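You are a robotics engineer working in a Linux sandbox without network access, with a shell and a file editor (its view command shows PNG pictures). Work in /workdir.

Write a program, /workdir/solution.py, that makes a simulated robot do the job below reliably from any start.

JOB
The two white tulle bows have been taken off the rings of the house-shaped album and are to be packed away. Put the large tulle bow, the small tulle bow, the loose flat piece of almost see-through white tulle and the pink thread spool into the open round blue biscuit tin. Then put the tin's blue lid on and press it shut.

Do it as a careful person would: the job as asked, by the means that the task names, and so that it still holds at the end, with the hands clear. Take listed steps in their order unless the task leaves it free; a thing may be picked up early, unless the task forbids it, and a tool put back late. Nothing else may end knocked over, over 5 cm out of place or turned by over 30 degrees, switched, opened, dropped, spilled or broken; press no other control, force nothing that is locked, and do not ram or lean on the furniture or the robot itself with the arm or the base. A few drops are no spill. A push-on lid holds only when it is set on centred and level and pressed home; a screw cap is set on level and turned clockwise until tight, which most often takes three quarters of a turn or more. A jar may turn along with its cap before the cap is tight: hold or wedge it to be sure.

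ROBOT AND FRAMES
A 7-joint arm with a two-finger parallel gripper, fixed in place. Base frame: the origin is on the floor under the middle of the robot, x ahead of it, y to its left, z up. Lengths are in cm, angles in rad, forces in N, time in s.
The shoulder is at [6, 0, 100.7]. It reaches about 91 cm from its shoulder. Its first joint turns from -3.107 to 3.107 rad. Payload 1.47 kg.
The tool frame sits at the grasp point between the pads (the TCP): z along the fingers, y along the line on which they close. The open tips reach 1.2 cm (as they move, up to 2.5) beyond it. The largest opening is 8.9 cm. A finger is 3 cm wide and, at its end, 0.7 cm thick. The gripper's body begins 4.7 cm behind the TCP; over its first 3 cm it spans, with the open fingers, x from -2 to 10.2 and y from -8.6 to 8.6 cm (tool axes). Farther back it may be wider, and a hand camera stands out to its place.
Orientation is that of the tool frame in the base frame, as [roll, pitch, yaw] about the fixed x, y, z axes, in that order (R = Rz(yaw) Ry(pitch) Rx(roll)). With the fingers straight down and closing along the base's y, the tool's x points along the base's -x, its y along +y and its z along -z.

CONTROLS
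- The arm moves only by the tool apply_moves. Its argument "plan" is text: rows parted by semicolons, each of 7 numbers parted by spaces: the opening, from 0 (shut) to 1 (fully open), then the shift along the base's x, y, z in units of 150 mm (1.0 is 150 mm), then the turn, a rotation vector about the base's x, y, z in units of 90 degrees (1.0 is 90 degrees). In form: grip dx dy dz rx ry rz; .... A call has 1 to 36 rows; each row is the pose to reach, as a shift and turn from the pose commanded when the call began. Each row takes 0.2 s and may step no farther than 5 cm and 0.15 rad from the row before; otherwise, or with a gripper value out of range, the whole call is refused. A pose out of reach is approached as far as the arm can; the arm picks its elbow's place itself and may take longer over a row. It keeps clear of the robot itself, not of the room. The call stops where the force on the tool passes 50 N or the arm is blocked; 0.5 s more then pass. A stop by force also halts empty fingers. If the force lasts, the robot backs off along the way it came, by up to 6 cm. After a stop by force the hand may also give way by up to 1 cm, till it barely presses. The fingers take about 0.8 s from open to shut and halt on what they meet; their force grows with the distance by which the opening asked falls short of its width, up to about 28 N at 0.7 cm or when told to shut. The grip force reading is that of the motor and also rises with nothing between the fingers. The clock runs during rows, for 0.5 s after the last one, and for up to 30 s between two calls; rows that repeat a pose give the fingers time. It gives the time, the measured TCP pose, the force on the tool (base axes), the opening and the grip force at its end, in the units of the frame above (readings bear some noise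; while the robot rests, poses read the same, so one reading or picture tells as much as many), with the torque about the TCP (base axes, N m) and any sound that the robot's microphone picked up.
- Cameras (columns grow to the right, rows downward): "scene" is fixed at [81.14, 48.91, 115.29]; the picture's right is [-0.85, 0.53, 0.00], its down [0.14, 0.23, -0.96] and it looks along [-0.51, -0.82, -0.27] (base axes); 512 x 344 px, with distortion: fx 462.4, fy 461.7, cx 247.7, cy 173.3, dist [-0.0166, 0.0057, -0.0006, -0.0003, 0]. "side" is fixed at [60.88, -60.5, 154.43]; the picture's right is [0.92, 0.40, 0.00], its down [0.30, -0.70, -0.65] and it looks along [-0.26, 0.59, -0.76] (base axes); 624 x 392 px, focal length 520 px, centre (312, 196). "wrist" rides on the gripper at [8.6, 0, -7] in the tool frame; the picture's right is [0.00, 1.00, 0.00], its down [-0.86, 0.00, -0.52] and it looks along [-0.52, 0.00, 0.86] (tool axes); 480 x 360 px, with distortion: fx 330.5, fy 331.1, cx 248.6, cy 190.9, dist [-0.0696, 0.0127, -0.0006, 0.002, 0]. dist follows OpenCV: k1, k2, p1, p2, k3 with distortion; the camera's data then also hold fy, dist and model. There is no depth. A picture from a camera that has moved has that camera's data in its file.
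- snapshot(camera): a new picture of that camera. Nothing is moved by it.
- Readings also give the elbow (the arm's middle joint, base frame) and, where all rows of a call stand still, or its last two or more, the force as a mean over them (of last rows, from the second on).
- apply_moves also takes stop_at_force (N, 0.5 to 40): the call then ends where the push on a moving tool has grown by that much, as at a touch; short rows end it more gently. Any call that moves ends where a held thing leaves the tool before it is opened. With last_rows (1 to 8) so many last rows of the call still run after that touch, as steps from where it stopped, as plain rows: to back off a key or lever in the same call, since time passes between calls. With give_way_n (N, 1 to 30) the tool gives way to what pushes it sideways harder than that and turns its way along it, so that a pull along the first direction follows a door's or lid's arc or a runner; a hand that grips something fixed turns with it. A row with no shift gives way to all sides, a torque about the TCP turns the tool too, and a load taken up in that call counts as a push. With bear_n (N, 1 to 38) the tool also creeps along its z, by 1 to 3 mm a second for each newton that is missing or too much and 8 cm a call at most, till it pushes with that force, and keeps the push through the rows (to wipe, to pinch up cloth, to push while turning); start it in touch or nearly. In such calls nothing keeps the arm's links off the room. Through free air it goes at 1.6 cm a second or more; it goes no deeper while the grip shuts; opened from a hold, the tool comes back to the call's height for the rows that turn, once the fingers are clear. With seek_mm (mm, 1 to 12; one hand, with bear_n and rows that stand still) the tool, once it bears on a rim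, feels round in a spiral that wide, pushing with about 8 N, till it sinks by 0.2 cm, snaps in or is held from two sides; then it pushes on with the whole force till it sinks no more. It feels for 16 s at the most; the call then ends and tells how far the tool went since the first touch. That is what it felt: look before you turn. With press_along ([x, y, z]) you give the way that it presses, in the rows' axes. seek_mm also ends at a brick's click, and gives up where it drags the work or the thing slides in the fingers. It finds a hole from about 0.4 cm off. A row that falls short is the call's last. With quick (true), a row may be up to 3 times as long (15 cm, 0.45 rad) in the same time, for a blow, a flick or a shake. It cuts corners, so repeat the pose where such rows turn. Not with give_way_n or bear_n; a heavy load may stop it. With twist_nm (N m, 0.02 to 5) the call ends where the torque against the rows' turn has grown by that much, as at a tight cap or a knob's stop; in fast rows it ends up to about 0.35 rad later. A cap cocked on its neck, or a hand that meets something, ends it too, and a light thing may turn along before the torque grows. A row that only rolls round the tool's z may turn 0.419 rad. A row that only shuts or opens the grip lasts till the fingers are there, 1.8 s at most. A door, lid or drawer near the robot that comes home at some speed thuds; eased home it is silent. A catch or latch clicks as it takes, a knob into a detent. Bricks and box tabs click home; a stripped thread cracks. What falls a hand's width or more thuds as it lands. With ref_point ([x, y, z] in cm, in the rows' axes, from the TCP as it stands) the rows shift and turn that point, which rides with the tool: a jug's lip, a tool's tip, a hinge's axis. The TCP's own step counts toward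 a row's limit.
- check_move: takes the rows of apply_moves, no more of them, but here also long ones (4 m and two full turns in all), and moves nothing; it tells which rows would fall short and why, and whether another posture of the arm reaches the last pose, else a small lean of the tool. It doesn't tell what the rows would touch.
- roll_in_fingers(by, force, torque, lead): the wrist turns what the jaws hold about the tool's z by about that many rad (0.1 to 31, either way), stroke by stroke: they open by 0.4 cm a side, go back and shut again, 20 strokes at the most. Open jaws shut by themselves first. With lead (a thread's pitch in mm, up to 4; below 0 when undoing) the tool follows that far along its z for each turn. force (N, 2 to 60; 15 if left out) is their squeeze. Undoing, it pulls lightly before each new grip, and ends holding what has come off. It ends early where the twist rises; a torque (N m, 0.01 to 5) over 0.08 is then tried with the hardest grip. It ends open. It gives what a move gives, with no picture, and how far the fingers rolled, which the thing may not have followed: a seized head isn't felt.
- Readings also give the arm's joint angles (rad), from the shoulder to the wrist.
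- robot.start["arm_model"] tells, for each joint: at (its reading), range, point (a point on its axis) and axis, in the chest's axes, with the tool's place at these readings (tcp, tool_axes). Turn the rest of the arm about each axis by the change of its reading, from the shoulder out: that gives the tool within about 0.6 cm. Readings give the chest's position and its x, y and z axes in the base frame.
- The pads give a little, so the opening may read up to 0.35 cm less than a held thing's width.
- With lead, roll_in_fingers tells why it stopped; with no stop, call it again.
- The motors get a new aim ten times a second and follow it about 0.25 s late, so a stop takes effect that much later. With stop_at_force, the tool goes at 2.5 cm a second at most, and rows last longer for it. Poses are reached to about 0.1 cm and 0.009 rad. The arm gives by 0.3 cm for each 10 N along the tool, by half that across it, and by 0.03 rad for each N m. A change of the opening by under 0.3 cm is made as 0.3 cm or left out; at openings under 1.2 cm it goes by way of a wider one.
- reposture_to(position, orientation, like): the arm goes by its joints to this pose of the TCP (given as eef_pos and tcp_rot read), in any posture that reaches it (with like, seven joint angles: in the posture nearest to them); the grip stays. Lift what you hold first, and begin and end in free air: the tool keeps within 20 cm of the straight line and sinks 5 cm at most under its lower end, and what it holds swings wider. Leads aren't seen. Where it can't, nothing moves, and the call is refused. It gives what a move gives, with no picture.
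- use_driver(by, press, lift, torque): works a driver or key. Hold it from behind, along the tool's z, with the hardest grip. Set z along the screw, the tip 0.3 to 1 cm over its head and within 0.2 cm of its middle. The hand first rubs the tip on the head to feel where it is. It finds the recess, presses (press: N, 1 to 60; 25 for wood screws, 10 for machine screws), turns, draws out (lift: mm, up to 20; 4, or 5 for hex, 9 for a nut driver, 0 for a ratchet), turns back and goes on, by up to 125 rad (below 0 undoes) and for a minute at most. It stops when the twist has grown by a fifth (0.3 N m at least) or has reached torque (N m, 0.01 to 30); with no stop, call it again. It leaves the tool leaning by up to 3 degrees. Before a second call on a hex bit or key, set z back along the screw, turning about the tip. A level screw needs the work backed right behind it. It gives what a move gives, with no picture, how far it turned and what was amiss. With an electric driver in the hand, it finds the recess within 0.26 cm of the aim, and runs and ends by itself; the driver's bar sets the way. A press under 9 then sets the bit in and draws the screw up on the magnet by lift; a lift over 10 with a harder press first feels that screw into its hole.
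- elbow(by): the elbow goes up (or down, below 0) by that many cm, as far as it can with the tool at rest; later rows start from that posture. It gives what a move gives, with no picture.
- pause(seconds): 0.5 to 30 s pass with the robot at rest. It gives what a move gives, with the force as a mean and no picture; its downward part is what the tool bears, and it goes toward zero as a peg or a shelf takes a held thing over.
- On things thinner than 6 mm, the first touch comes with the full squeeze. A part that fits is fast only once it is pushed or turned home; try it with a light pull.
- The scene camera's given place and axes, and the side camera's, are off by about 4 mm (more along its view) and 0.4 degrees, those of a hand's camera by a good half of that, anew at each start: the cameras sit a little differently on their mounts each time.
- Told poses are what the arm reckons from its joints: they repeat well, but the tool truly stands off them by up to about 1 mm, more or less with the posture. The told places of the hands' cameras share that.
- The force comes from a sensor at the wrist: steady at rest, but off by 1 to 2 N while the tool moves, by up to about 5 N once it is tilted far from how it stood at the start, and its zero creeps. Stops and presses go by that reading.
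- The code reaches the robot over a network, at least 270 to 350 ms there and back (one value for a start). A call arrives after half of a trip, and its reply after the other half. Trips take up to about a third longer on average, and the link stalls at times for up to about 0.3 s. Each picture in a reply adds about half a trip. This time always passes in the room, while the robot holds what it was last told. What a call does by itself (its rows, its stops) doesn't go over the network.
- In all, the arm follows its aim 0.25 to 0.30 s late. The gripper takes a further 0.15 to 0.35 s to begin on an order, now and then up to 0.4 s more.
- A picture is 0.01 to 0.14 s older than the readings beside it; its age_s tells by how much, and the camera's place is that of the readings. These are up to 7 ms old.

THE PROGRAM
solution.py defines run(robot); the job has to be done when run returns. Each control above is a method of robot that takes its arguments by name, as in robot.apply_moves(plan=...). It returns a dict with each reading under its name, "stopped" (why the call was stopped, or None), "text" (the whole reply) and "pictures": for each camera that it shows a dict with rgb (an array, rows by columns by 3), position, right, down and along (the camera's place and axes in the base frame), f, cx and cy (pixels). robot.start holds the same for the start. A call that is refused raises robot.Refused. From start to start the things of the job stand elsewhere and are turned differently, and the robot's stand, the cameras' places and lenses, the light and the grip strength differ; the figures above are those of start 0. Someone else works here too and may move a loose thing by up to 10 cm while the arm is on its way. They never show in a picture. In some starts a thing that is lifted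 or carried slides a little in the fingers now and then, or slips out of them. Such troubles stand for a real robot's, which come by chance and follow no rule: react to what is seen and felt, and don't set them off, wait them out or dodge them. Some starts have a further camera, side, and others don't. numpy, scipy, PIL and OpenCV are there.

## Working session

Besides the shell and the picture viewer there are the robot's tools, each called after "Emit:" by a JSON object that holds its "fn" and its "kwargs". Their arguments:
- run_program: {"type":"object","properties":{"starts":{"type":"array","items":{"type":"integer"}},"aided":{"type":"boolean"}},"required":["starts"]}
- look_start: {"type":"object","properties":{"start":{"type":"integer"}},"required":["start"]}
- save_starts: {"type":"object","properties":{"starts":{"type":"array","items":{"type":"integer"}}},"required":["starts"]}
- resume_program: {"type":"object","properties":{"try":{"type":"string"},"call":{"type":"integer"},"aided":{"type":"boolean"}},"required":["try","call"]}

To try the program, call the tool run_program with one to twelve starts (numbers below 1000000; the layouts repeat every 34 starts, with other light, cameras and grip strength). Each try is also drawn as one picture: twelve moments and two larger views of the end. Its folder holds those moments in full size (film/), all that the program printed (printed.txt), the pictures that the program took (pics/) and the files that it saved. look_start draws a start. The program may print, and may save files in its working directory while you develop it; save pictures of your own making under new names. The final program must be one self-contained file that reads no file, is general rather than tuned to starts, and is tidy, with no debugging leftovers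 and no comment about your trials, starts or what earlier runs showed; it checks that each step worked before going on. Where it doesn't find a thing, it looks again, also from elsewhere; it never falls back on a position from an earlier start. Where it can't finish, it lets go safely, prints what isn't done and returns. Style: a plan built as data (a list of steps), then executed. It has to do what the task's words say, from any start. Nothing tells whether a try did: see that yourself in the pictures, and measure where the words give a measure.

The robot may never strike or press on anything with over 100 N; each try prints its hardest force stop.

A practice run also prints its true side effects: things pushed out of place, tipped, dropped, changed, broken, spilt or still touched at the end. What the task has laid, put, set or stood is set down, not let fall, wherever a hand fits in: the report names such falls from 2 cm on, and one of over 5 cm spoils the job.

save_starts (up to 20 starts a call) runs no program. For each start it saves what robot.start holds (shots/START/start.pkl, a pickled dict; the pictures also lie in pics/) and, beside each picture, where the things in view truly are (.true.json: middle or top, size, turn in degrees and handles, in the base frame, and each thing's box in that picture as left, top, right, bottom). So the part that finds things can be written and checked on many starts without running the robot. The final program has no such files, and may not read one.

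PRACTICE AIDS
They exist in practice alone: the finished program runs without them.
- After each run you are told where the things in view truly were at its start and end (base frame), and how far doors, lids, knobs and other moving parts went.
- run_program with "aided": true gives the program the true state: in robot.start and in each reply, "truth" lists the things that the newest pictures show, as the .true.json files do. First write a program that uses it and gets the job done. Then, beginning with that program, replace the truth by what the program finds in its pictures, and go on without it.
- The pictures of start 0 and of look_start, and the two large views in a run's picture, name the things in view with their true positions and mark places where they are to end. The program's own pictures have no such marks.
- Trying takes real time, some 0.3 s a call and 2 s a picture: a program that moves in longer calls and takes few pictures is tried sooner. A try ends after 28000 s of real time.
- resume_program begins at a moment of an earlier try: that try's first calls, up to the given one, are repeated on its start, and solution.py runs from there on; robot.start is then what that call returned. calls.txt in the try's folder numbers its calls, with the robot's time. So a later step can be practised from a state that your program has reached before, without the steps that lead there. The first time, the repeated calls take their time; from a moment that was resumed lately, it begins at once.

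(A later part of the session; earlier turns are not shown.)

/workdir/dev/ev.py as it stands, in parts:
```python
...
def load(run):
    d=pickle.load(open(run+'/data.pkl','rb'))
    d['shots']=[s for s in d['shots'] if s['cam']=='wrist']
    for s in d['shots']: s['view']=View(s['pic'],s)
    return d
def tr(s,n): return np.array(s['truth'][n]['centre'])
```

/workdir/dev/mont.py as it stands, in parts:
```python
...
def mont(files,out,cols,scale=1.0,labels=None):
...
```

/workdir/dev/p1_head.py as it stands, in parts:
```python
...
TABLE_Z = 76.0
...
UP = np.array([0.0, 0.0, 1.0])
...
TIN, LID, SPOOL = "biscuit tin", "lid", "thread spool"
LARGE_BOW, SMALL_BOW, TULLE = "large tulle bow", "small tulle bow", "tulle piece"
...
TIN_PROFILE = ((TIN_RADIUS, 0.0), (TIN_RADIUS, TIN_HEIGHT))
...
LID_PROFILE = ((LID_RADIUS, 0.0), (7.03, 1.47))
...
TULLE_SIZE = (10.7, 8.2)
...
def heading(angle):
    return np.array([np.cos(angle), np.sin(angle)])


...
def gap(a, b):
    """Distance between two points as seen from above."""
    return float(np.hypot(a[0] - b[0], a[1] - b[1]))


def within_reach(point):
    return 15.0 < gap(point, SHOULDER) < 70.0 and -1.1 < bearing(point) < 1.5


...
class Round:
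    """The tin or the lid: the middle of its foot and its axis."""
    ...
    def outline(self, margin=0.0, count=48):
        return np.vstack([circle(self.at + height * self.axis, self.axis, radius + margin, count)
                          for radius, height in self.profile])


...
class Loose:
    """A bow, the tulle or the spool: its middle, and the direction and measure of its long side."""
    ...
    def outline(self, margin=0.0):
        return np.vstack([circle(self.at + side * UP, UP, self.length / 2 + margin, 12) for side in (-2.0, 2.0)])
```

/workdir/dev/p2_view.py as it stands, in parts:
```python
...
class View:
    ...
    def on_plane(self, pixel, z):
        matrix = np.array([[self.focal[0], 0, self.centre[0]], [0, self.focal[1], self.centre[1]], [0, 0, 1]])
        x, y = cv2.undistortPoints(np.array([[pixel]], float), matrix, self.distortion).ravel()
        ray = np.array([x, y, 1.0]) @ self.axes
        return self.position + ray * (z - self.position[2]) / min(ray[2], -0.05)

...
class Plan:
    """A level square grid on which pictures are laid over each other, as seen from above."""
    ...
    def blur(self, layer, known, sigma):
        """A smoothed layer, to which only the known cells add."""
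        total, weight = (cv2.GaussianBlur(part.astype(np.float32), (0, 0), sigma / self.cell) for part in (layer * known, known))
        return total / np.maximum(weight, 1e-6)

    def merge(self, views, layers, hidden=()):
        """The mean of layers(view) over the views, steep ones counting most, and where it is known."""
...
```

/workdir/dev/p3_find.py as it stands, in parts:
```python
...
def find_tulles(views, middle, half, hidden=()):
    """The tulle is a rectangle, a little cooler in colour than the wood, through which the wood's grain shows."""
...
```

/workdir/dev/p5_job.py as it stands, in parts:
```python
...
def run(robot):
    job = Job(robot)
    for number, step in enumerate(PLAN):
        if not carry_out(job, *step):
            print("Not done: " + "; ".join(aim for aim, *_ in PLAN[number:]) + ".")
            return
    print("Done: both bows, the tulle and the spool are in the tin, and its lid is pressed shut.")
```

```bash
cd /workdir; cat dev/p4_arm.py dev/p5_job.py
```

```text
# ---------------------------------------------------------------- the arm

def tool_rotation(yaw, lean=0.0):
    """Fingers down, closing across heading(yaw), the camera behind; a lean swings the tips toward the camera."""
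    return Rotation.from_euler("z", yaw) * Rotation.from_euler("y", lean + np.pi)


def polar(angle, distance):
    return SHOULDER + distance * heading(angle)


def side_yaw(point):
    """The yaw in the middle of the wrist's range at this place: the camera stands out sideways."""
    return bearing(point) - np.pi / 2


class Arm:
    """Moves to poses in the base frame, and keeps the last reading and the last sound of the lid's catch."""

    def __init__(self, robot):
        self.robot, self.reading = robot, robot.start
        self.opening, self.latched = FULL_OPENING, False

    @property
    def position(self):
        return np.array(self.reading["eef_pos"], float)

    @property
    def rotation(self):
        return Rotation.from_euler("xyz", self.reading["tcp_rot"])

    @property
    def yaw(self):
        closing, middle = self.rotation.as_matrix()[:, 1], side_yaw(self.position)
        return middle + (np.arctan2(-closing[0], closing[1]) - middle + np.pi) % (2 * np.pi) - np.pi

    @property
    def lean(self):
        return float(np.arcsin(self.rotation.as_matrix()[2, 0]))

    @property
    def width(self):
        return self.reading["gripper_width"]

    def note(self, reading):
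        self.reading = reading
        for line in re.findall(r"heard:.*", reading["text"]):
            for sound in re.findall(r"snap|pop", line):
                self.latched = sound == "snap"
        return reading["stopped"]

    def send(self, poses, **options):
        """Run through these poses in one call; gives the reason for a stop, if any."""
        start, back = self.position, self.rotation.inv()
        rows = [[self.opening / FULL_OPENING, *(position - start) / 15, *(rotation * back).as_rotvec() / (np.pi / 2)]
                for position, rotation in poses]
        plan = "; ".join(" ".join(f"{value:.5f}" for value in row) for row in rows)
        return self.note(self.robot.apply_moves(plan=plan, **options))

    def path(self, goal, yaw, lean, step, arc):
        """Evenly spaced poses up to the goal, on a straight line or on an arc round the shoulder."""
        start = np.array([*self.position, self.yaw, self.lean])
        end = np.array([*goal, yaw, lean])
        length = np.linalg.norm(end[:3] - start[:3])
        if arc:
            start[:2], end[:2] = ([bearing(pose), gap(pose, SHOULDER)] for pose in (start, end))
            length = np.hypot(np.linalg.norm(end[1:3] - start[1:3]), max(start[1], end[1]) * (end[0] - start[0]))
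        count = int(max(length / step, np.linalg.norm(end[3:] - start[3:]) / 0.135)) + 1
        return [(np.array([*(polar(a, b) if arc else (a, b)), z]), tool_rotation(turn, tip))
                for a, b, z, turn, tip in np.linspace(start, end, count + 1)[1:]]

    def move(self, goal, yaw=None, lean=0.0, step=4.5, arc=False, within=0.6, **options):
        """Go to a pose through free air; a stop or a pose that can't be reached is a setback."""
        yaw = self.yaw if yaw is None else yaw
        for _ in range(3):
            stopped = self.send(self.path(goal, yaw, lean, step, arc)[:36], **options)
            if stopped:
                raise Setback(stopped)
            miss = np.linalg.norm(self.position - goal) + 8 * np.hypot(self.yaw - yaw, self.lean - lean)
            if miss < within:
                return
        if miss > within + 0.5:
            raise Setback(f"the arm can't reach {np.round(goal)}")

    def rise(self, z, step=3.0):
        if self.position[2] < z - 0.5:
            self.move([*self.position[:2], z], lean=self.lean, step=step, within=1.5)

    def travel(self, point, z, yaw, lean=0.0, **options):
        """Rise if need be, swing over to the place, and sink to z."""
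        cruise = max(z, CARRY_Z)
        self.rise(cruise)
        cruise = max(cruise, min(self.position[2], LOOK_Z))
        self.move([*point[:2], cruise], yaw, lean, arc=True, **options)
        if z < cruise - 0.3:
            self.move([*point[:2], z], yaw, lean, **options)

    def touch(self, goal, force, lean=0.0):
        """Go slowly toward the goal until the push has grown by force; tells whether it did."""
        stopped = self.send(self.path(goal, self.yaw, lean, 0.5, False)[:36], stop_at_force=force)
        if stopped and "force on the tool" not in stopped:
            raise Setback(stopped)
        return bool(stopped)

    def grip(self, opening, rows=1, **options):
        """Stay in place and drive the fingers to this opening."""
        self.opening = opening
        return self.send([(self.position, self.rotation)] * rows, **options)

    def look(self):
        return View(self.robot.snapshot(camera="wrist")["pictures"]["wrist"], self.reading)

    def unfold(self):
        """Rise clear of everything and take the elbow-up posture that suits all moves over the table."""
        self.rise(LOOK_Z + 3)
        orientation = tool_rotation(0.35 - np.pi / 2).as_euler("xyz")
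        self.note(self.robot.reposture_to(position=[*polar(0.35, 36.0), 110.0], orientation=list(orientation),
                                          like=[0.35, -0.2, 0.0, 1.8, 0.0, 1.5, -np.pi / 2]))


# ---------------------------------------------------------------- the job

class Job:
    """The steps of the job, and what is known of the things."""

    def __init__(self, robot):
        self.robot, self.arm = robot, Arm(robot)
        self.known = {}
        self.taken_from = {}
        self.sweeps = {}
        self.held = None
        self.packing_yaw = None

    # Looking

    def look_at(self, point, ahead=0.0):
        """A picture from high up, with the point (or a place that far ahead of it) in the clear middle."""
        distance = gap(point, SHOULDER)
        yaw = bearing(point) - np.interp(distance, [32, 45], [np.pi / 2, 0.25])
        place = point[:2] + (ahead - 4.0) * heading(yaw)
        self.arm.travel(polar(bearing(place), np.clip(gap(place, SHOULDER), 24, 54)), LOOK_Z, yaw, within=3.0)
        return self.arm.look()

    def look_around(self, point):
        return [self.look_at(point, ahead) for ahead in (-7.0, 7.0)]

    def sweep(self, number):
        if number not in self.sweeps:
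            views = []
            self.arm.unfold()
            for turn, distance, z, lean in SWEEPS[number]:
                turn = np.radians(turn)
                self.arm.move([*polar(turn, distance), z], turn - 0.25, lean, arc=True, within=3.0)
                views.append(self.arm.look())
            self.sweeps[number] = views
        return self.sweeps[number]

    def sightings(self, name, views, middle, radius):
        """What looks like this thing within the radius and within reach, and isn't known to be another."""
        covers = (TIN, LID, SPOOL) if name in CLOTHS else (TIN,) if name == SPOOL else ()
        hidden = [self.known[other].outline(0.3) for other in covers if other in self.known]
        others = [thing for other, thing in self.known.items()
                  if name in CLOTHS and other in CLOTHS and other != name and other not in self.taken_from]
        return [thing for thing in FINDERS[name](views, middle, radius, hidden)
                if gap(thing.at, middle) < radius and within_reach(thing.at)
                and all(gap(thing.at, other.at) > 4.0 for other in others)]

    def search(self, name, views, middle, radius):
        """Find a thing in these pictures, and believe it only if a further picture shows it there too."""
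        for guess in self.sightings(name, views, middle, radius)[:5]:
            for thing in self.sightings(name, [self.look_at(guess.at)], guess.at, 3.5):
                self.known[name] = thing
                return thing
        return None

    def locate(self, name):
        """Look round where a thing last was, then over the whole table, then over it from other places."""
        if name in self.known:
            place = self.known[name].at
            if self.search(name, self.look_around(place), place, 20.0):
                return self.known[name]
        for number in range(len(SWEEPS)):
            if self.search(name, self.sweep(number), polar(0.3, 25.0), 68.0):
                return self.known[name]
        raise Setback(f"the {name} is not to be seen")

    def hover(self, name, pose):
        """Go to pose(thing) over a thing, until two looks in a row agree on where it is."""
        for _ in range(4):
            before = self.known[name]
            self.arm.travel(*pose(before))
            close = self.sightings(name, [self.arm.look()], before.at, 4.0 if name in CLOTHS else 12.0)
            thing = self.known[name] = close[0] if close else self.locate(name)
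            if gap(thing.at, before.at) < 1.2:
                if not close:
                    self.arm.travel(*pose(thing))
                return thing
        raise Setback(f"the {name} doesn't stay in one place")

    # Taking and letting go

    def grasp_yaw(self, name, opening, closing=None):
        """The yaw at which the hand keeps clear of its neighbours and, if it can, closes in the given direction."""
        at = self.known[name].at

        def cost(yaw):
            total = 0.02 * (yaw - side_yaw(at)) ** 2
            total += 0.3 * max(0.0, 23.0 - gap(at[:2] - 10.0 * heading(yaw), SHOULDER))
            if closing is not None:
                total += np.cos(yaw - closing) ** 2
            for other, radius, flare in ((TIN, TIN_RADIUS, 3.0), (LID, LID_RADIUS, 1.0), (SPOOL, SPOOL_RADIUS, 3.0)):
                if other != name and other in self.known:
                    offset = (self.known[other].at - at)[:2]
                    beyond = np.abs([offset @ heading(yaw), offset @ heading(yaw + np.pi / 2)]) - [1.8, opening / 2 + flare]
                    total += max(0.0, radius + 0.7 - np.linalg.norm(np.maximum(beyond, 0.0)))
            return total

        return min(bearing(at) - np.linspace(0.15, 2.6, 50), key=cost)

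    def holds(self):
        least, most = {SPOOL: (2.1, 4.6), LID: (1.5, 2.7)}.get(self.held, (0.03, 2.5))
        return self.held is not None and least < self.arm.width < most

    def lift(self, name):
        """Lift what the fingers have just shut on, and make sure that it has come along."""
        self.held = name
        if not self.holds():
            raise Setback(f"the fingers missed the {name}")
        self.taken_from[name] = self.arm.position
        self.arm.rise(CARRY_Z, step=2.0)
        if not self.holds():
            raise Setback(f"the {name} slipped out of the fingers")

    def take_cloth(self, name, opening=5.0):
        """Set the finger tips on the table to either side of the cloth's middle and pinch it up."""
        arm = self.arm
        arm.opening = opening
        cloth = self.hover(name, lambda cloth: (cloth.at, HOVER_Z + 1, self.grasp_yaw(name, opening, cloth.angle)))
        table = TABLE_Z + tip_reach(opening)
        arm.move([*cloth.at[:2], table + 1.2], self.grasp_yaw(name, opening, cloth.angle), step=2.0, stop_at_force=10)
        if not arm.touch([*cloth.at[:2], table - 1.2], 3.0):
            raise Setback(f"the fingers felt no table under the {name}")
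        arm.grip(0.0, rows=3, bear_n=4.0)
        self.lift(name)

    def take_spool(self):
        arm = self.arm
        arm.opening = 5.4

        def pose(spool):
            return spool.at, HOVER_Z, self.grasp_yaw(SPOOL, arm.opening, None if spool.upright else spool.angle + np.pi / 2)

        spool = self.hover(SPOOL, pose)
        tips = TABLE_Z + (1.7 if spool.upright else 0.3)
        arm.move([*spool.at[:2], tips + tip_reach(2 * SPOOL_RADIUS)], pose(spool)[2], step=2.0, stop_at_force=6)
        arm.grip(0.0)
        self.lift(SPOOL)

    def take_lid(self):
        """Take the lid by its knob, with the tool along the lid's axis and the tips just over its top."""
        arm = self.arm
        arm.opening = 4.8

        def grasp(lid):
            slope = np.arctan2(lid.axis[1], lid.axis[0]) + np.pi / 2 if lid.tilt > 0.06 else None
            yaw = self.grasp_yaw(LID, arm.opening, slope)
            lean = 0.0 if slope is None else np.arcsin(lid.axis[:2] @ heading(yaw))
            foot = lid.at if slope is not None or lid.at[2] > TABLE_Z + 1 else np.array([*lid.at[:2], TABLE_Z])
            return foot + (LID_TOP + 0.1 + tip_reach(KNOB_WIDTH)) * lid.axis, yaw, lean

        def pose(lid):
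            knob, yaw, lean = grasp(lid)
            above = knob + 6.5 * lid.axis
            return above, above[2], yaw, lean

        arm.move(*grasp(self.hover(LID, pose)), step=2.0, within=0.3, stop_at_force=8)
        arm.grip(0.0)
        self.lift(LID)

    def release(self):
        """Open in place, no wider than need be, and only then rise."""
        self.arm.grip({SPOOL: self.arm.width + 1.2, LID: 4.4}.get(self.held, 3.5))
        self.held = None
        self.arm.rise(CARRY_Z + 3)

    def set_down(self, place):
        """Lower what is held onto the table at this place and let go."""
        self.arm.travel(place, CARRY_Z, side_yaw(place))
        self.arm.touch([*place[:2], TABLE_Z + 1.5], 4.0)
        self.known[self.held].at = np.array([*place[:2], TABLE_Z])
        self.release()

    def recover(self):
        """After a setback: put back what is still held, note where a lost thing fell, and clear the view."""
        arm = self.arm
        if self.holds() and self.held in self.taken_from:
            self.set_down(self.taken_from[self.held])
        elif self.held:
            self.known[self.held].at = np.array([*arm.position[:2], TABLE_Z])
            self.release()
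        arm.unfold()
        arm.opening = FULL_OPENING
        self.sweeps.clear()

    # The steps

    def find_things(self):
        self.known.clear()
        for name in FINDERS:
            self.locate(name)
        bows = sorted((self.known[LARGE_BOW], self.known[SMALL_BOW]), key=lambda bow: -bow.length)
        self.known[LARGE_BOW], self.known[SMALL_BOW] = bows
        self.packing_yaw = side_yaw(self.known[TIN].at)
        self.sweeps.clear()

    def put_in_tin(self, name, slot):
        """Set the held thing down in the tin, slot cm from its middle along the packing direction."""
        arm = self.arm
        tin = self.hover(TIN, lambda tin: (tin.at, CARRY_Z, self.packing_yaw))
        kept = self.holds()
        place = tin.at[:2] + slot * heading(self.packing_yaw)
        floor = TABLE_Z + TIN_FLOOR
        if name == SPOOL:
            standing = self.taken_from[name][2] + TIN_FLOOR
            arm.move([*place, CARRY_Z - 2], self.packing_yaw, within=0.3)
            arm.touch([*place, standing - 1.0], 4.0)
            if arm.position[2] > standing + 1.5:
                raise Setback("the spool met something on its way into the tin")
        else:
            low = floor + tip_reach(0.0) + 0.4
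            arm.move([*tin.at[:2], low + 1.2], self.packing_yaw, step=2.0, stop_at_force=10)
            arm.move([*place, low], self.packing_yaw, within=1.0)
        self.known[name].at = np.array([*place, floor])
        self.release()
        if not kept:
            raise Setback(f"the {name} may have slipped out of the fingers")

    def is_packed(self, name, *elsewhere):
        """A thing is packed if it left the fingers over the tin and is not to be seen outside it."""
        self.arm.opening = FULL_OPENING
        middle = self.known[TIN].at
        views = self.look_around(middle)
        tins = self.sightings(TIN, views, middle, 12.0)
        tin = self.known[TIN] = tins[0] if tins else self.locate(TIN)
        if gap(self.known[name].at, middle) > TIN_RADIUS + 2.0 or self.search(name, views, tin.at, 20.0):
            return False
        return not any(self.search(name, self.look_around(place), place, 20.0) for place in elsewhere)

    def pack(self, name, slot):
        if name in self.taken_from and self.is_packed(name, self.taken_from[name]):
            return
        if name == SPOOL:
            self.take_spool()
        else:
            self.take_cloth(name)
        self.put_in_tin(name, slot)
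        if not self.is_packed(name):
            raise Setback(f"the {name} lies outside the tin")

    def lid_is_on(self, lid):
        tin = self.known[TIN]
        return gap(lid.at, tin.at) < 0.8 and lid.at[2] - tin.at[2] < LID_SEAT + 0.6 and lid.tilt < 0.05

    def lid_offset(self, tin):
        """From the held lid to its seat. Tin and lid are measured at one yaw, so the camera's error cancels."""
        arm = self.arm
        arm.travel(tin.at[:2] + 2.5 * heading(self.packing_yaw), CARRY_Z + 1, self.packing_yaw, within=0.3)
        view = arm.look()
        guess = Round(LID_PROFILE, arm.position - (LID_TOP + 0.1 + tip_reach(KNOB_WIDTH)) * UP)
        lid, share, _ = fit_round([view], guess, 5, spans=(1.0, 0.6, 0.3))
        if not self.holds() or share < 0.6 or lid.tilt > 0.06:
            raise Setback("the lid doesn't sit square in the fingers")
        seen, share, _ = fit_round([view], tin, 2, [lid.outline(0.15)], (0.6, 0.3))
        if share < 0.5 or gap(seen.at, tin.at) > 0.5:
            raise Setback("the tin is no longer where it was")
        return tin.at + LID_SEAT * UP - lid.at

    def seat_lid(self, seat):
        """Lower the lid to the TCP position seat; where it lands on the rim, shift it the way the torque tells."""
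        arm = self.arm
        for _ in range(5):
            arm.move(seat + 2.2 * UP, self.packing_yaw, step=2.0, within=0.15)
            before = np.array(arm.reading["moment"][:2])
            arm.touch(seat - 0.8 * UP, 8.0)
            if arm.position[2] < seat[2] + 0.6:
                return
            arm.grip(0.0, rows=3, bear_n=6.0)
            if arm.position[2] < seat[2] + 0.6:
                return
            torque = np.array(arm.reading["moment"][:2]) - before
            contact = np.array([-torque[1], torque[0], 0.0])
            seat = seat + 0.2 * contact / max(np.linalg.norm(contact), 1e-3)
            arm.rise(seat[2] + 2.7, step=0.7)
        raise Setback("the lid keeps landing on the rim")

    def put_lid_on(self):
        arm = self.arm
        if LID in self.taken_from:
            lid = self.locate(LID)
            if self.lid_is_on(lid):
                return
            if lid.at[2] > TABLE_Z + 1 or lid.tilt > 0.06:
                home = self.taken_from[LID]
                self.take_lid()
                self.taken_from[LID] = home
                self.set_down(home)
        arm.opening = FULL_OPENING
        tin = self.hover(TIN, lambda tin: (tin.at[:2] - heading(self.packing_yaw), CARRY_Z + 1, self.packing_yaw))
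        self.take_lid()
        offset = self.lid_offset(tin)
        self.seat_lid(arm.position + offset)
        arm.grip(0.0, rows=5, bear_n=25.0)
        self.known[LID].at = tin.at + LID_SEAT * UP
        self.release()

    def press_lid_shut(self):
        """Press on the knob with the shut fingers until the lid has snapped home, and look at it."""
        arm = self.arm

        def look():
            arm.opening = FULL_OPENING
            return self.hover(LID, lambda lid: (lid.at, CARRY_Z + 3, self.packing_yaw))

        lid = look()
        if not self.lid_is_on(lid):
            self.put_lid_on()
            lid = look()
        top = TABLE_Z + LID_SEAT + LID_HEIGHT + tip_reach(0.0)
        arm.grip(0.0)
        arm.move([*lid.at[:2], top + 2.0], self.packing_yaw)
        if not arm.touch([*lid.at[:2], top - 1.0], 5.0):
            raise Setback("the fingers missed the lid's knob")
        arm.grip(0.0, rows=8, bear_n=30.0 if arm.latched else 38.0)
        if not arm.latched:
            arm.send(arm.path(arm.position - 0.3 * UP, arm.yaw, 0.0, 0.05, False))
        arm.rise(CARRY_Z + 3)
        if not (self.lid_is_on(look()) and arm.latched):
            raise Setback("the lid has not snapped shut")

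    def clear_hand(self):
        self.arm.opening = FULL_OPENING
        self.arm.rise(LOOK_Z)


# Each step: what it is to achieve, the method that does and checks it, and that method's arguments.
PLAN = [
    ("find the things", Job.find_things, ()),
    ("put the large tulle bow into the tin", Job.pack, (LARGE_BOW, 3.0)),
    ("put the small tulle bow into the tin", Job.pack, (SMALL_BOW, 2.2)),
    ("put the tulle piece into the tin", Job.pack, (TULLE, -1.5)),
    ("put the thread spool into the tin", Job.pack, (SPOOL, -3.3)),
    ("put the lid on", Job.put_lid_on, ()),
    ("press the lid shut", Job.press_lid_shut, ()),
    ("take the hand clear", Job.clear_hand, ()),
]
TRIES = 5


def carry_out(job, aim, action, arguments):
    """Try a step a few times, letting go safely after each setback; tells whether it worked."""
    for _ in range(TRIES):
        try:
            action(job, *arguments)
            return True
        except (Setback, job.robot.Refused) as setback:
            print(f"Setback ({aim}): {setback}")
        for _ in range(3):
            try:
                job.recover()
                break
            except (Setback, job.robot.Refused) as setback:
                print(f"Setback (let go safely): {setback}")
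    return False


def run(robot):
    job = Job(robot)
    for number, step in enumerate(PLAN):
        if not carry_out(job, *step):
            print("Not done: " + "; ".join(aim for aim, *_ in PLAN[number:]) + ".")
            return
    print("Done: both bows, the tulle and the spool are in the tin, and its lid is pressed shut.")
```

```bash
cd /workdir; cat dev/harness.py dev/ev.py dev/mont.py; ls runs/009_start22; grep -n "==\|!!\|Setback" runs/009_start22/log.txt | head -60; cat runs/009_start22/printed.txt | head -30
```

```text
# ======== development harness (not part of the final program)
import pickle as _pickle, time as _time, traceback as _tb, inspect as _inspect
_run = run
class _Rob:
    def __init__(s, robot):
        s.r = robot; s.start = robot.start; s.Refused = robot.Refused; s.last = robot.start; s.truth = {}; s.shots = []; s.n = 0
        s.f = open('log.txt', 'w'); s.take(robot.start); s.t0 = _time.time()
    def take(s, r):
        for t in r.get('truth', []) or []: s.truth[t['name']] = t
    def log(s, *x): print(*x, file=s.f, flush=True)
    def where(s): return '/'.join(f.function for f in _inspect.stack(0)[::-1] if f.function in _NAMES)
    def __getattr__(s, name):
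        def call(**k):
            r = getattr(s.r, name)(**k); s.n += 1; s.take(r); w = s.where()
            if name == 'snapshot':
                s.shots.append(dict(tag=w, n=s.n, cam=k['camera'], pic=r['pictures'][k['camera']], truth=dict(s.truth), t=s.last['t'], **{q: s.last[q] for q in ('eef_pos', 'tcp_rot', 'gripper_width')}))
                s.log(s.n, w, 'SNAP', len(s.shots) - 1)
            else:
                s.last = r
                extra = [l[:110] for l in r['text'].split('\n') if 'heard' in l or 'hardest' in l or 'reach' in l]
                s.log(s.n, w, r['t'], r['eef_pos'], 'F', r['wrist_force'], 'M', r['moment'][:2], 'w', r['gripper_width'], {q: v for q, v in k.items() if q in ('bear_n', 'stop_at_force')} or '', (r['stopped'] or '')[:150], extra or '', (np.round(eval(re.search(r'joint angles: (.*)', r['text'])[1]), 1)[[0, 2, 3, 4]] if 'travel' in w else ''), round(_time.time() - s.t0))
            return r
        return call
_NAMES = {n for c in (Job, Arm) for n in vars(c)} - {'send', 'note', 'look', 'move', '__init__'}
def run(robot):
    rob = _Rob(robot); global _ROB; _ROB = rob
    def show():
        c = rob.truth.get(TIN)
        if not c: return
        c = np.array([*c['centre'][:2], 0])
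        for n in FINDERS:
            t = rob.truth.get(n)
            if t and 'own_corners' in t: rob.log('   T', n, np.round(t['centre'] - c, 1), 'top', t['top_z'], 'r', np.round(np.linalg.norm((t['own_corners'] - c)[:, :2], axis=1), 1), 'z', np.array(t['own_corners'])[:, 2])
            elif t: rob.log('   T', n, np.round(np.array(t['centre']) - (0 if n == TIN else c), 1), t.get('tilt'), t.get('foot_top_z'))
    inner = carry_out
    def wrapped(job, aim, *a):
        ok = inner(job, aim, *a); rob.log('== STEP', aim, ok, {n[:5]: np.round(t.at, 2).tolist() for n, t in job.known.items()}); show(); return ok
    globals()['carry_out'] = wrapped
    globals()['print'] = lambda *x, **k: (_print(*x, **k), k or rob.log('!!', *x))
    try: _run(rob)
    except Exception: _print(_tb.format_exc()[-900:]); rob.log('!!', _tb.format_exc())
    _pickle.dump(dict(shots=rob.shots), open('data.pkl', 'wb'))
import builtins as _b; _print = _b.print
import pickle,glob,sys,time
exec(open('p1_head.py').read()+open('p2_view.py').read()+open('p3_find.py').read()+open('p4_arm.py').read()+open('p5_job.py').read())
from mont import mont
np.set_printoptions(precision=2,suppress=True,linewidth=200)
def load(run):
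    d=pickle.load(open(run+'/data.pkl','rb'))
    d['shots']=[s for s in d['shots'] if s['cam']=='wrist']
    for s in d['shots']: s['view']=View(s['pic'],s)
    return d
def tr(s,n): return np.array(s['truth'][n]['centre'])
import cv2,numpy as np,sys
def mont(files,out,cols,scale=1.0,labels=None):
    ims=[cv2.imread(f) if isinstance(f,str) else f for f in files]
    ims=[cv2.resize(i,None,fx=scale,fy=scale,interpolation=cv2.INTER_AREA if scale<1 else cv2.INTER_CUBIC) if scale!=1 else i.copy() for i in ims]
    h=max(i.shape[0] for i in ims);w=max(i.shape[1] for i in ims)
    rows=(len(ims)+cols-1)//cols
    M=np.zeros((rows*h,cols*w,3),np.uint8)
    for k,i in enumerate(ims):
        if i.ndim==2: i=cv2.cvtColor(i,cv2.COLOR_GRAY2BGR)
        if labels: cv2.putText(i,str(labels[k]),(4,14),0,0.5,(0,255,255),1)
        M[k//cols*h:k//cols*h+i.shape[0],k%cols*w:k%cols*w+i.shape[1]]=i
    cv2.imwrite(out,M)
if __name__=='__main__':
    mont(sys.argv[4:],sys.argv[1],int(sys.argv[2]),float(sys.argv[3]),[f.split('/')[-1][:-4] for f in sys.argv[4:]])
calls.txt
data.pkl
film
film.png
log.txt
pics
printed.txt
solution.py
35:== STEP find the things True {'biscu': [46.63, 14.0, 75.76], 'lid': [45.36, 37.87, 75.49], 'threa': [30.75, 41.24, 78.15], 'large': [56.61, 12.25, 77.2], 'small': [61.51, 28.22, 77.2], 'tulle': [45.32, -0.6, 76.2]}
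60:== STEP put the large tulle bow into the tin True {'biscu': [46.61, 13.98, 75.81], 'lid': [45.36, 37.87, 75.49], 'threa': [30.75, 41.24, 78.15], 'large': [47.36, 11.28, 76.4], 'small': [61.51, 28.22, 77.2], 'tulle': [45.32, -0.6, 76.2]}
85:== STEP put the small tulle bow into the tin True {'biscu': [46.63, 13.98, 75.81], 'lid': [45.36, 37.87, 75.49], 'threa': [30.75, 41.24, 78.15], 'large': [47.36, 11.28, 76.4], 'small': [47.11, 12.03, 76.4], 'tulle': [45.32, -0.6, 76.2]}
112:!! Setback (put the tulle piece into the tin): the tulle piece lies outside the tin
184:!! Setback (put the tulle piece into the tin): the tulle piece is not to be seen
201:!! Setback (put the tulle piece into the tin): the fingers missed the tulle piece
280:!! Setback (put the tulle piece into the tin): the tulle piece is not to be seen
356:!! Setback (put the tulle piece into the tin): the tulle piece is not to be seen
359:== STEP put the tulle piece into the tin False {'biscu': [46.61, 14.0, 75.81], 'lid': [45.36, 37.87, 75.49], 'threa': [30.75, 41.24, 78.15], 'large': [47.36, 11.28, 76.4], 'small': [47.11, 12.03, 76.4], 'tulle': [29.68, 2.94, 76.0]}
366:!! Not done: put the tulle piece into the tin; put the thread spool into the tin; put the lid on; press the lid shut; take the hand clear.
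Setback (put the tulle piece into the tin): the tulle piece lies outside the tin
Setback (put the tulle piece into the tin): the tulle piece is not to be seen
Setback (put the tulle piece into the tin): the fingers missed the tulle piece
Setback (put the tulle piece into the tin): the tulle piece is not to be seen
Setback (put the tulle piece into the tin): the tulle piece is not to be seen
Not done: put the tulle piece into the tin; put the thread spool into the tin; put the lid on; press the lid shut; take the hand clear.
```

```bash
cd /workdir; sed -n 1,200p runs/009_start22/log.txt | cut -c1-190 | sed -n 30,135p
```

```text
30 find_things/locate/search/look_at SNAP 13
31 find_things/locate/search/look_at/travel 44.1 [52.43, 12.31, 101.9] F [-0.1, 0.0, -0.2] M [0.01, -0.01] w 8.89    [ 0.6 -0.3  1.9  0. ] 38
32 find_things/locate/search/look_at SNAP 14
33 find_things/locate/search/look_at/travel 49.2 [42.58, 2.31, 102.03] F [0.1, -0.1, 0.0] M [0.01, 0.03] w 8.89    [ 0.4 -0.3  2.3 -0.1] 44
34 find_things/locate/search/look_at SNAP 15
== STEP find the things True {'biscu': [46.63, 14.0, 75.76], 'lid': [45.36, 37.87, 75.49], 'threa': [30.75, 41.24, 78.15], 'large': [56.61, 12.25, 77.2], 'small': [61.51, 28.22, 77.2], 'tull
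   T biscuit tin [46.5 14.3 78.5] 0 [76.0, 81.0]
   T lid [-1.5 23.7 77.7] 0 [76.0, 79.4]
   T thread spool [-16.   27.1  78.1] 0 [76.0, 80.3]
   T large tulle bow [ 9.8 -2.3 77.2] top 78.6 r [14.   7.7 12.7 11.6] z [77.7 76.4 77.3 78.1]
   T small tulle bow [14.5 14.5 76.7] top 79.2 r [23.2 22.1 20.1 23.7] z [79.1 78.8 78.4 78.7]
   T tulle piece [ -1.1 -14.6  76.3] top 76.6 r [10.8 20.5 20.2  9.5] z [76. 76. 76. 76.]
35 pack/take_cloth/hover/travel 51.8 [56.74, 12.28, 102.05] F [0.1, -0.3, 0.3] M [0.05, -0.01] w 4.99    [ 0.5 -0.3  1.7  0. ] 47
36 pack/take_cloth/hover/travel 53.5 [56.53, 12.22, 88.02] F [-0.1, -0.3, 0.3] M [0.05, -0.01] w 4.99    [ 0.5 -0.3  2.   0.1] 48
37 pack/take_cloth/hover SNAP 16
38 pack/take_cloth 58.2 [56.55, 12.34, 79.4] F [-0.1, -0.1, 0.5] M [0.03, -0.01] w 4.99 {'stop_at_force': 10}    55
39 pack/take_cloth/touch 59.8 [56.6, 12.33, 78.46] F [0.2, -0.1, 1.2] M [0.04, 0.01] w 4.99 {'stop_at_force': 3.0} stopped in row 4: the force on the tool changed by as much as was asked; th
40 pack/take_cloth/grip 66.1 [56.73, 12.36, 78.64] F [-0.3, -0.1, 3.5] M [0.04, -0.03] w 0.24 {'bear_n': 4.0}    176
41 pack/take_cloth/lift/rise 68.1 [56.6, 12.32, 88.78] F [-0.1, -0.2, 0.0] M [0.03, 0.0] w 0.24     210
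42 pack/put_in_tin/hover/travel 70.6 [46.61, 14.02, 88.93] F [0.3, -0.1, 0.0] M [0.02, 0.04] w 0.24    [ 0.6 -0.3  2.3 -0. ] 244
43 pack/put_in_tin/hover SNAP 17
44 pack/put_in_tin 75.3 [46.43, 14.07, 80.5] F [0.1, -0.1, 0.1] M [0.01, 0.0] w 0.24 {'stop_at_force': 10}    305
45 pack/put_in_tin 76.4 [47.32, 11.36, 79.28] F [-0.2, -0.5, 0.6] M [0.09, -0.02] w 0.24     318
46 pack/put_in_tin/release/grip 77.8 [47.32, 11.34, 79.29] F [0.1, -0.3, 0.1] M [0.05, 0.02] w 3.56     331
47 pack/put_in_tin/release/rise 79.7 [47.27, 11.27, 92.01] F [0.3, -0.3, -0.1] M [0.05, 0.04] w 3.56     335
48 pack/is_packed/look_around/look_at/travel/rise 81.3 [47.26, 11.35, 102.02] F [0.2, -0.3, 0.0] M [0.06, 0.05] w 8.89    [ 0.6 -0.3  2.1 -0.1] 336
49 pack/is_packed/look_around/look_at/travel 84.0 [35.49, 15.56, 101.94] F [0.3, -0.2, 0.0] M [0.03, 0.06] w 8.89    [ 0.8 -0.3  2.4 -0.1] 338
50 pack/is_packed/look_around/look_at SNAP 18
51 pack/is_packed/look_around/look_at/travel 86.1 [49.45, 13.77, 102.05] F [0.3, -0.5, 0.4] M [0.08, 0.04] w 8.89    [ 0.8 -0.5  2.  -0. ] 340
52 pack/is_packed/look_around/look_at SNAP 19
== STEP put the large tulle bow into the tin True {'biscu': [46.61, 13.98, 75.81], 'lid': [45.36, 37.87, 75.49], 'threa': [30.75, 41.24, 78.15], 'large': [47.36, 11.28, 76.4], 'small': [61.5
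   T biscuit tin [46.5 14.3 78.5] 0 [76.0, 81.0]
   T lid [-1.5 23.7 77.7] 0 [76.0, 79.4]
   T thread spool [-16.   27.1  78.1] 0 [76.0, 80.3]
   T large tulle bow [ 0.6 -2.4 77.4] top 79.3 r [5.7 0.5 4.9 5.9] z [78.  77.8 76.7 77.9]
   T small tulle bow [14.5 14.5 76.7] top 79.2 r [23.2 22.1 20.1 23.7] z [79.1 78.8 78.4 78.7]
   T tulle piece [ -1.1 -14.6  76.3] top 76.6 r [10.8 20.5 20.2  9.5] z [76. 76. 76. 76.]
53 pack/take_cloth/hover/travel 89.4 [61.48, 28.18, 102.14] F [0.2, -0.2, 0.0] M [0.04, 0.03] w 4.99    [ 0.7 -0.4  1.1  0.2] 343
54 pack/take_cloth/hover/travel 92.1 [61.5, 28.17, 87.92] F [0.3, -0.3, -0.1] M [0.04, 0.04] w 4.99    [ 0.8 -0.4  1.5  0.2] 344
55 pack/take_cloth/hover SNAP 20
56 pack/take_cloth 96.8 [61.46, 28.33, 79.41] F [0.0, -0.2, 0.1] M [0.04, 0.0] w 4.99 {'stop_at_force': 10}    354
57 pack/take_cloth/touch 98.5 [61.52, 28.41, 78.4] F [0.3, -0.3, 1.2] M [0.1, 0.01] w 4.99 {'stop_at_force': 3.0} stopped in row 4: the force on the tool changed by as much as was asked; the
58 pack/take_cloth/grip 104.7 [61.5, 28.45, 78.55] F [0.1, 0.3, 3.6] M [0.08, 0.03] w 0.2 {'bear_n': 4.0}    424
59 pack/take_cloth/lift/rise 106.8 [61.47, 28.38, 88.74] F [0.2, -0.2, -0.1] M [0.05, 0.04] w 0.2     440
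60 pack/put_in_tin/hover/travel 109.2 [46.56, 13.94, 89.02] F [0.2, -0.1, 0.3] M [0.03, 0.04] w 0.2    [ 0.9 -0.6  2.3 -0. ] 462
61 pack/put_in_tin/hover SNAP 21
62 pack/put_in_tin 113.9 [46.48, 14.16, 80.42] F [0.0, -0.3, 0.4] M [0.06, 0.0] w 0.2 {'stop_at_force': 10}    515
63 pack/put_in_tin 115.0 [47.06, 12.03, 79.39] F [0.0, -0.3, 0.1] M [0.05, 0.01] w 0.2     527
64 pack/put_in_tin/release/grip 116.6 [47.05, 12.03, 79.38] F [0.0, -0.4, 0.0] M [0.07, 0.0] w 3.52     544
65 pack/put_in_tin/release/rise 118.6 [47.09, 12.0, 91.92] F [0.2, -0.3, 0.0] M [0.05, 0.03] w 3.52     550
66 pack/is_packed/look_around/look_at/travel/rise 120.3 [47.05, 12.02, 102.09] F [0.3, -0.3, -0.2] M [0.06, 0.04] w 8.89    [ 0.9 -0.6  2.1 -0.1] 552
67 pack/is_packed/look_around/look_at/travel 122.9 [35.45, 15.66, 101.94] F [0.4, -0.2, 0.1] M [0.05, 0.06] w 8.89    [ 1.1 -0.5  2.3 -0.3] 553
68 pack/is_packed/look_around/look_at SNAP 22
69 pack/is_packed/look_around/look_at/travel 125.8 [49.38, 13.74, 101.92] F [0.2, -0.4, -0.1] M [0.07, 0.04] w 8.89    [ 1.2 -0.8  2.  -0.1] 555
70 pack/is_packed/look_around/look_at SNAP 23
== STEP put the small tulle bow into the tin True {'biscu': [46.63, 13.98, 75.81], 'lid': [45.36, 37.87, 75.49], 'threa': [30.75, 41.24, 78.15], 'large': [47.36, 11.28, 76.4], 'small': [47.1
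   T biscuit tin [46.5 14.3 78.5] 0 [76.0, 81.0]
   T lid [-1.5 23.7 77.7] 0 [76.0, 79.4]
   T thread spool [-16.   27.1  78.1] 0 [76.0, 80.3]
   T large tulle bow [-1.4 -3.8 77.1] top 81.0 r [5.2 2.  6.  5. ] z [80.  76.7 79.6 81. ]
   T small tulle bow [ 0.6  1.1 77.8] top 80.8 r [2.5 1.  1.9 3.3] z [78.6 80.8 80.2 77.2]
   T tulle piece [ -1.1 -14.6  76.3] top 76.6 r [10.8 20.5 20.2  9.5] z [76. 76. 76. 76.]
71 pack/take_cloth/hover/travel 129.0 [45.41, -0.61, 101.93] F [0.3, -0.2, 0.1] M [0.03, 0.06] w 4.99    [ 1.  -0.8  2.2 -0.3] 558
72 pack/take_cloth/hover/travel 130.7 [45.25, -0.58, 88.07] F [0.6, -0.5, 0.1] M [0.08, 0.1] w 4.99    [ 1.1 -1.1  2.4 -0.3] 559
73 pack/take_cloth/hover SNAP 24
74 pack/take_cloth 135.5 [45.23, -0.41, 79.48] F [0.3, -0.4, 0.3] M [0.06, 0.05] w 4.99 {'stop_at_force': 10}    562
75 pack/take_cloth/touch 137.2 [45.25, -0.36, 78.38] F [0.5, -0.2, 0.9] M [0.02, 0.07] w 4.99 {'stop_at_force': 3.0} stopped in row 4: the force on the tool changed by as much as was asked; 
76 pack/take_cloth/grip 143.4 [45.28, -0.41, 78.55] F [-0.3, -0.3, 3.6] M [0.07, 0.07] w 0.2 {'bear_n': 4.0}    582
77 pack/take_cloth/lift/rise 145.5 [45.23, -0.49, 88.98] F [0.3, -0.1, 0.0] M [0.03, 0.05] w 0.2     587
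78 pack/put_in_tin/hover/travel 148.1 [46.58, 14.09, 88.95] F [0.2, -0.4, 0.2] M [0.07, 0.03] w 0.2    [ 0.5 -0.2  2.3 -0. ] 594
79 pack/put_in_tin/hover SNAP 25
80 pack/put_in_tin 153.0 [46.39, 14.13, 80.4] F [0.4, -0.2, 0.3] M [0.03, 0.06] w 0.2 {'stop_at_force': 10}    619
81 pack/put_in_tin 154.0 [45.91, 15.55, 79.33] F [0.3, -0.4, 0.3] M [0.07, 0.05] w 0.2     627
82 pack/put_in_tin/release/grip 155.6 [45.95, 15.53, 79.35] F [0.5, -0.5, 0.3] M [0.07, 0.09] w 3.48     638
83 pack/put_in_tin/release/rise 157.5 [45.9, 15.5, 91.98] F [0.0, -0.3, 0.0] M [0.06, 0.01] w 3.48     646
84 pack/is_packed/look_around/look_at/travel/rise 159.7 [45.89, 15.51, 102.0] F [0.4, -0.4, 0.1] M [0.07, 0.06] w 8.84    [ 0.5 -0.1  2.1 -0. ] 647
85 pack/is_packed/look_around/look_at/travel 162.4 [35.49, 15.7, 102.02] F [0.3, -0.5, -0.2] M [0.09, 0.06] w 8.84    [ 0.7 -0.2  2.4 -0.1] 648
86 pack/is_packed/look_around/look_at SNAP 26
87 pack/is_packed/look_around/look_at/travel 165.3 [49.36, 13.69, 101.99] F [0.2, -0.3, 0.0] M [0.05, 0.05] w 8.84    [ 0.7 -0.4  2.  -0. ] 651
88 pack/is_packed/look_around/look_at SNAP 27
89 pack/is_packed/search/look_at/travel 169.7 [29.61, 7.39, 101.97] F [0.0, -0.2, 0.0] M [0.04, 0.01] w 8.84    [ 0.5 -0.1  2.6 -0.1] 654
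90 pack/is_packed/search/look_at SNAP 28
!! Setback (put the tulle piece into the tin): the tulle piece lies outside the tin
91 recover/unfold/rise 171.5 [29.53, 7.36, 105.08] F [0.0, -0.4, 0.0] M [0.06, 0.01] w 8.84     655
92 recover/unfold 173.8 [39.79, 12.27, 110.01] F [-0.1, -0.2, 0.1] M [0.04, 0.0] w 8.84     657
93 pack/is_packed/look_around/look_at/travel 176.4 [35.64, 15.47, 102.01] F [0.2, -0.2, 0.2] M [0.03, 0.03] w 8.84    [ 0.8 -0.2  2.3 -0.1] 658
94 pack/is_packed/look_around/look_at SNAP 29
95 pack/is_packed/look_around/look_at/travel 178.5 [49.61, 13.6, 101.96] F [0.1, -0.2, 0.4] M [0.03, 0.02] w 8.84    [ 0.7 -0.4  2.  -0. ] 660
96 pack/is_packed/look_around/look_at SNAP 30
97 pack/take_cloth/hover/travel 182.6 [27.58, 3.87, 102.05] F [0.3, -0.2, 0.1] M [0.04, 0.05] w 4.95    [ 0.4 -0.1  2.6 -0.1] 663
98 pack/take_cloth/hover/travel 184.2 [27.53, 3.84, 87.98] F [0.0, -0.6, 0.3] M [0.08, 0.0] w 4.95    [ 0.4 -0.2  3.  -0.2] 664
99 pack/take_cloth/hover SNAP 31
100 pack/take_cloth/hover/locate/look_around/look_at/travel/rise 186.8 [27.49, 3.81, 102.02] F [0.2, -0.5, -0.1] M [0.08, 0.04] w 4.95    [ 0.4 -0.1  2.6 -0.1] 666
101 pack/take_cloth/hover/locate/look_around/look_at/travel 188.4 [25.59, 14.75, 101.91] F [0.2, -0.6, 0.3] M [0.11, 0.04] w 4.95    [0.5 0.1 2.6 0.1] 667
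102 pack/take_cloth/hover/locate/look_around/look_at SNAP 32
103 pack/take_cloth/hover/locate/look_around/look_at/travel 190.7 [30.05, 0.89, 102.04] F [0.3, -0.3, 0.0] M [0.05, 0.06] w 4.95    [ 0.3 -0.2  2.6 -0.2] 668
104 pack/take_cloth/hover/locate/look_around/look_at SNAP 33
105 pack/take_cloth/hover/locate/sweep/unfold/rise 192.4 [30.03, 0.92, 105.01] F [0.3, -0.4, -0.1] M [0.06, 0.06] w 4.95     670
106 pack/take_cloth/hover/locate/sweep/unfold 194.8 [39.77, 12.29, 110.04] F [0.1, -0.5, 0.1] M [0.08, 0.01] w 4.95     672
107 pack/take_cloth/hover/locate/sweep 200.1 [15.11, 33.88, 105.91] F [-0.2, -0.4, -0.5] M [0.04, 0.0] w 4.95     675
108 pack/take_cloth/hover/locate/sweep SNAP 34
109 pack/take_cloth/hover/locate/sweep 203.0 [29.78, 25.62, 106.05] F [0.0, -0.2, -0.2] M [0.03, 0.02] w 4.95     678
110 pack/take_cloth/hover/locate/sweep SNAP 35
111 pack/take_cloth/hover/locate/sweep 205.3 [39.17, 11.29, 105.99] F [0.2, 0.1, 0.1] M [0.0, 0.03] w 4.95     680
112 pack/take_cloth/hover/locate/sweep SNAP 36
113 pack/take_cloth/hover/locate/sweep 208.2 [40.59, -5.34, 106.02] F [0.6, -0.2, 0.4] M [0.03, 0.07] w 4.95     682
```

```bash
cd /workdir/dev; cat > t.py <<'E'
from ev import *
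d=load('../runs/009_start22')
S=d['shots']
ims=[np.ascontiguousarray(S[i]['pic']['rgb'][...,::-1]) for i in (15,24,25,26,27,28)]
mont(ims,'m.png',3,1.0,[15,24,25,26,27,28])
tin=Round(TIN_PROFILE,np.array([46.6,14,76.]))
for ids,mid,r in (((15,),(45.3,-.6),3.5),((24,),(45.3,-.6),4),((26,27),(46.6,14),20),((28,),(29.6,3),3.5)):
    print(ids,[(t.at,round(t.angle,2),round(float(t.score),3)) for t in find_tulles([S[i]['view'] for i in ids],np.array(mid),r,[tin.outline(.3)])])
E
python t.py
```

```text
(15,) [(array([45.34, -0.56, 76.2 ]), np.float64(1.57), 0.089), (array([57.55, -4.19, 76.2 ]), np.float64(1.57), 0.078)]
(24,) [(array([45.17, -0.4 , 76.2 ]), np.float64(1.57), 0.082)]
(26, 27) [(array([30.14,  3.48, 76.2 ]), np.float64(3.01), 0.05)]
(28,) [(array([27.66,  4.03, 76.2 ]), np.float64(0.39), 0.041)]
```

View /workdir/dev/m.png

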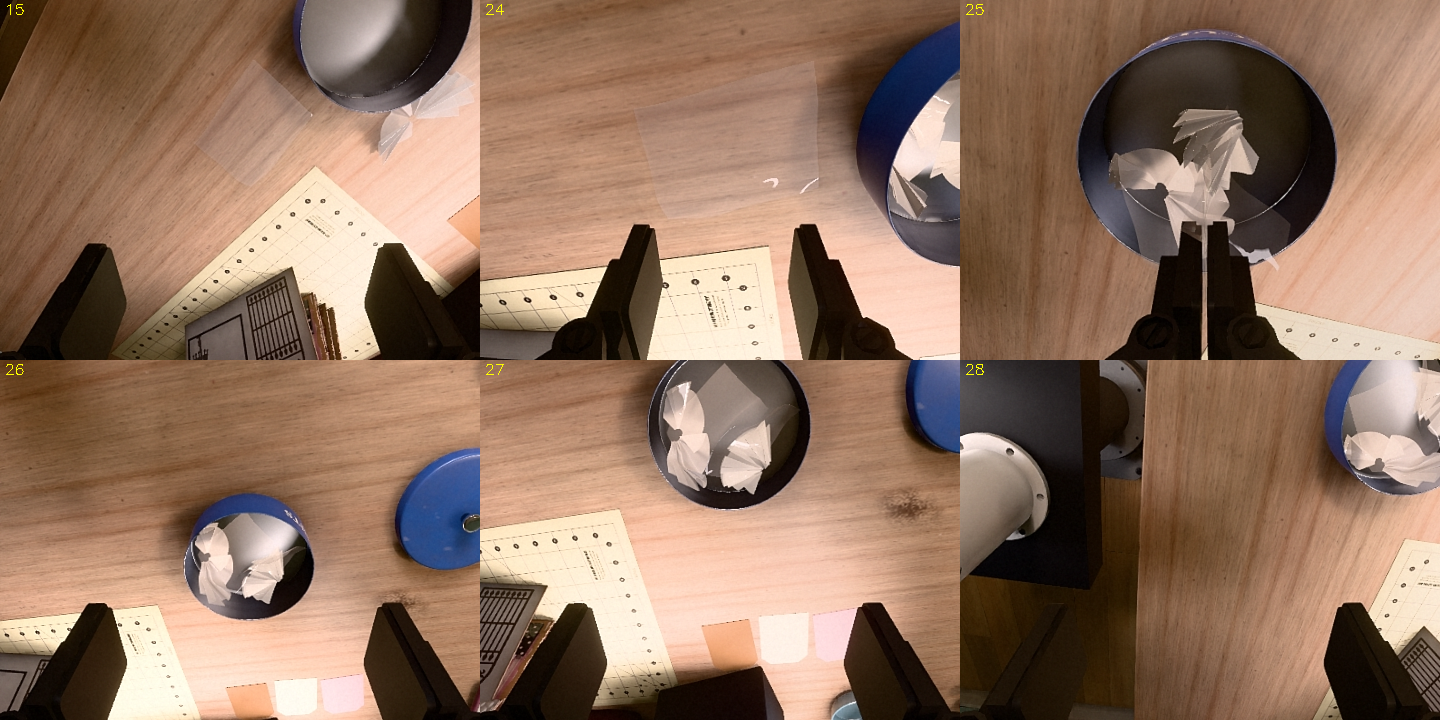

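```bash
cd /workdir/dev; nproc; cat > t2.py <<'E'
from ev import *
from multiprocessing import Pool
def feats(views, middle, half, hidden):
    plan = Plan(middle, half + 9, TABLE_Z + 0.2, 0.33)
    (cool, bright, red), known = plan.merge(views, lambda view: [view.coolness, view.brightness, view.redness], hidden)
    cool = cool - plan.blur(cool, known, 4.0)
    out=[]
    for t in find_tulles(views,middle,half,hidden):
        offset = (plan.points - t.at)[..., :2]
        u,v=(offset @ heading(t.angle + turn) for turn in (0,np.pi/2))
        P=[]
        for a,b,A,B in ((u,v,*TULLE_SIZE),(-u,v,*TULLE_SIZE),(v,u,*TULLE_SIZE[::-1]),(-v,u,*TULLE_SIZE[::-1])):
            dep=A/2-a; ok=known&(abs(b)<0.4*B)
            P.append([np.mean(cool[ok&(abs(dep-x)<0.45)]) if (ok&(abs(dep-x)<0.45)).sum()>15 else np.nan for x in (2.25,.75,-.75,-2.25)])
        out.append((t,np.array(P)))
    return out
def work(run):
    import warnings; warnings.simplefilter('ignore')
    d=load(run); R=[]
    for k,s in enumerate(d['shots']):
        T=s['truth']
        if TULLE not in T or TIN not in T: continue
        if s['gripper_width']<3: continue
        hid=[Round(TIN_PROFILE,np.array([*tr(s,TIN)[:2],76.])).outline(.3)]
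        if LID in T: hid.append(Round(LID_PROFILE,tr(s,LID)-1.7*UP).outline(.3))
        if SPOOL in T: hid.append(Loose(tr(s,SPOOL),0,4.3).outline(.3))
        v=s['view']; mid=v.on_plane((248,150),76)
        for t,P in feats([v],mid,16,hid):
            if within_reach(t.at): R.append(dict(run=run[8:],k=k,tag=s['tag'],z=s['eef_pos'][2],at=t.at,angle=t.angle,score=t.score,P=P,err=gap(t.at,tr(s,TULLE)),off=gap(t.at,mid)))
    return R
if __name__=='__main__':
    runs=[r for r in sorted(glob.glob('../runs/00[689]_*')) if glob.glob(r+'/data.pkl')]
    with Pool(4) as p: R=sum(p.map(work,runs,1),[])
    pickle.dump(R,open('tul2.pkl','wb')); print(len(R))
E
time python t2.py 2>&1 | tail
```

```text
2
497
real	1m22.458s
user	2m37.882s
sys	0m3.252s
```

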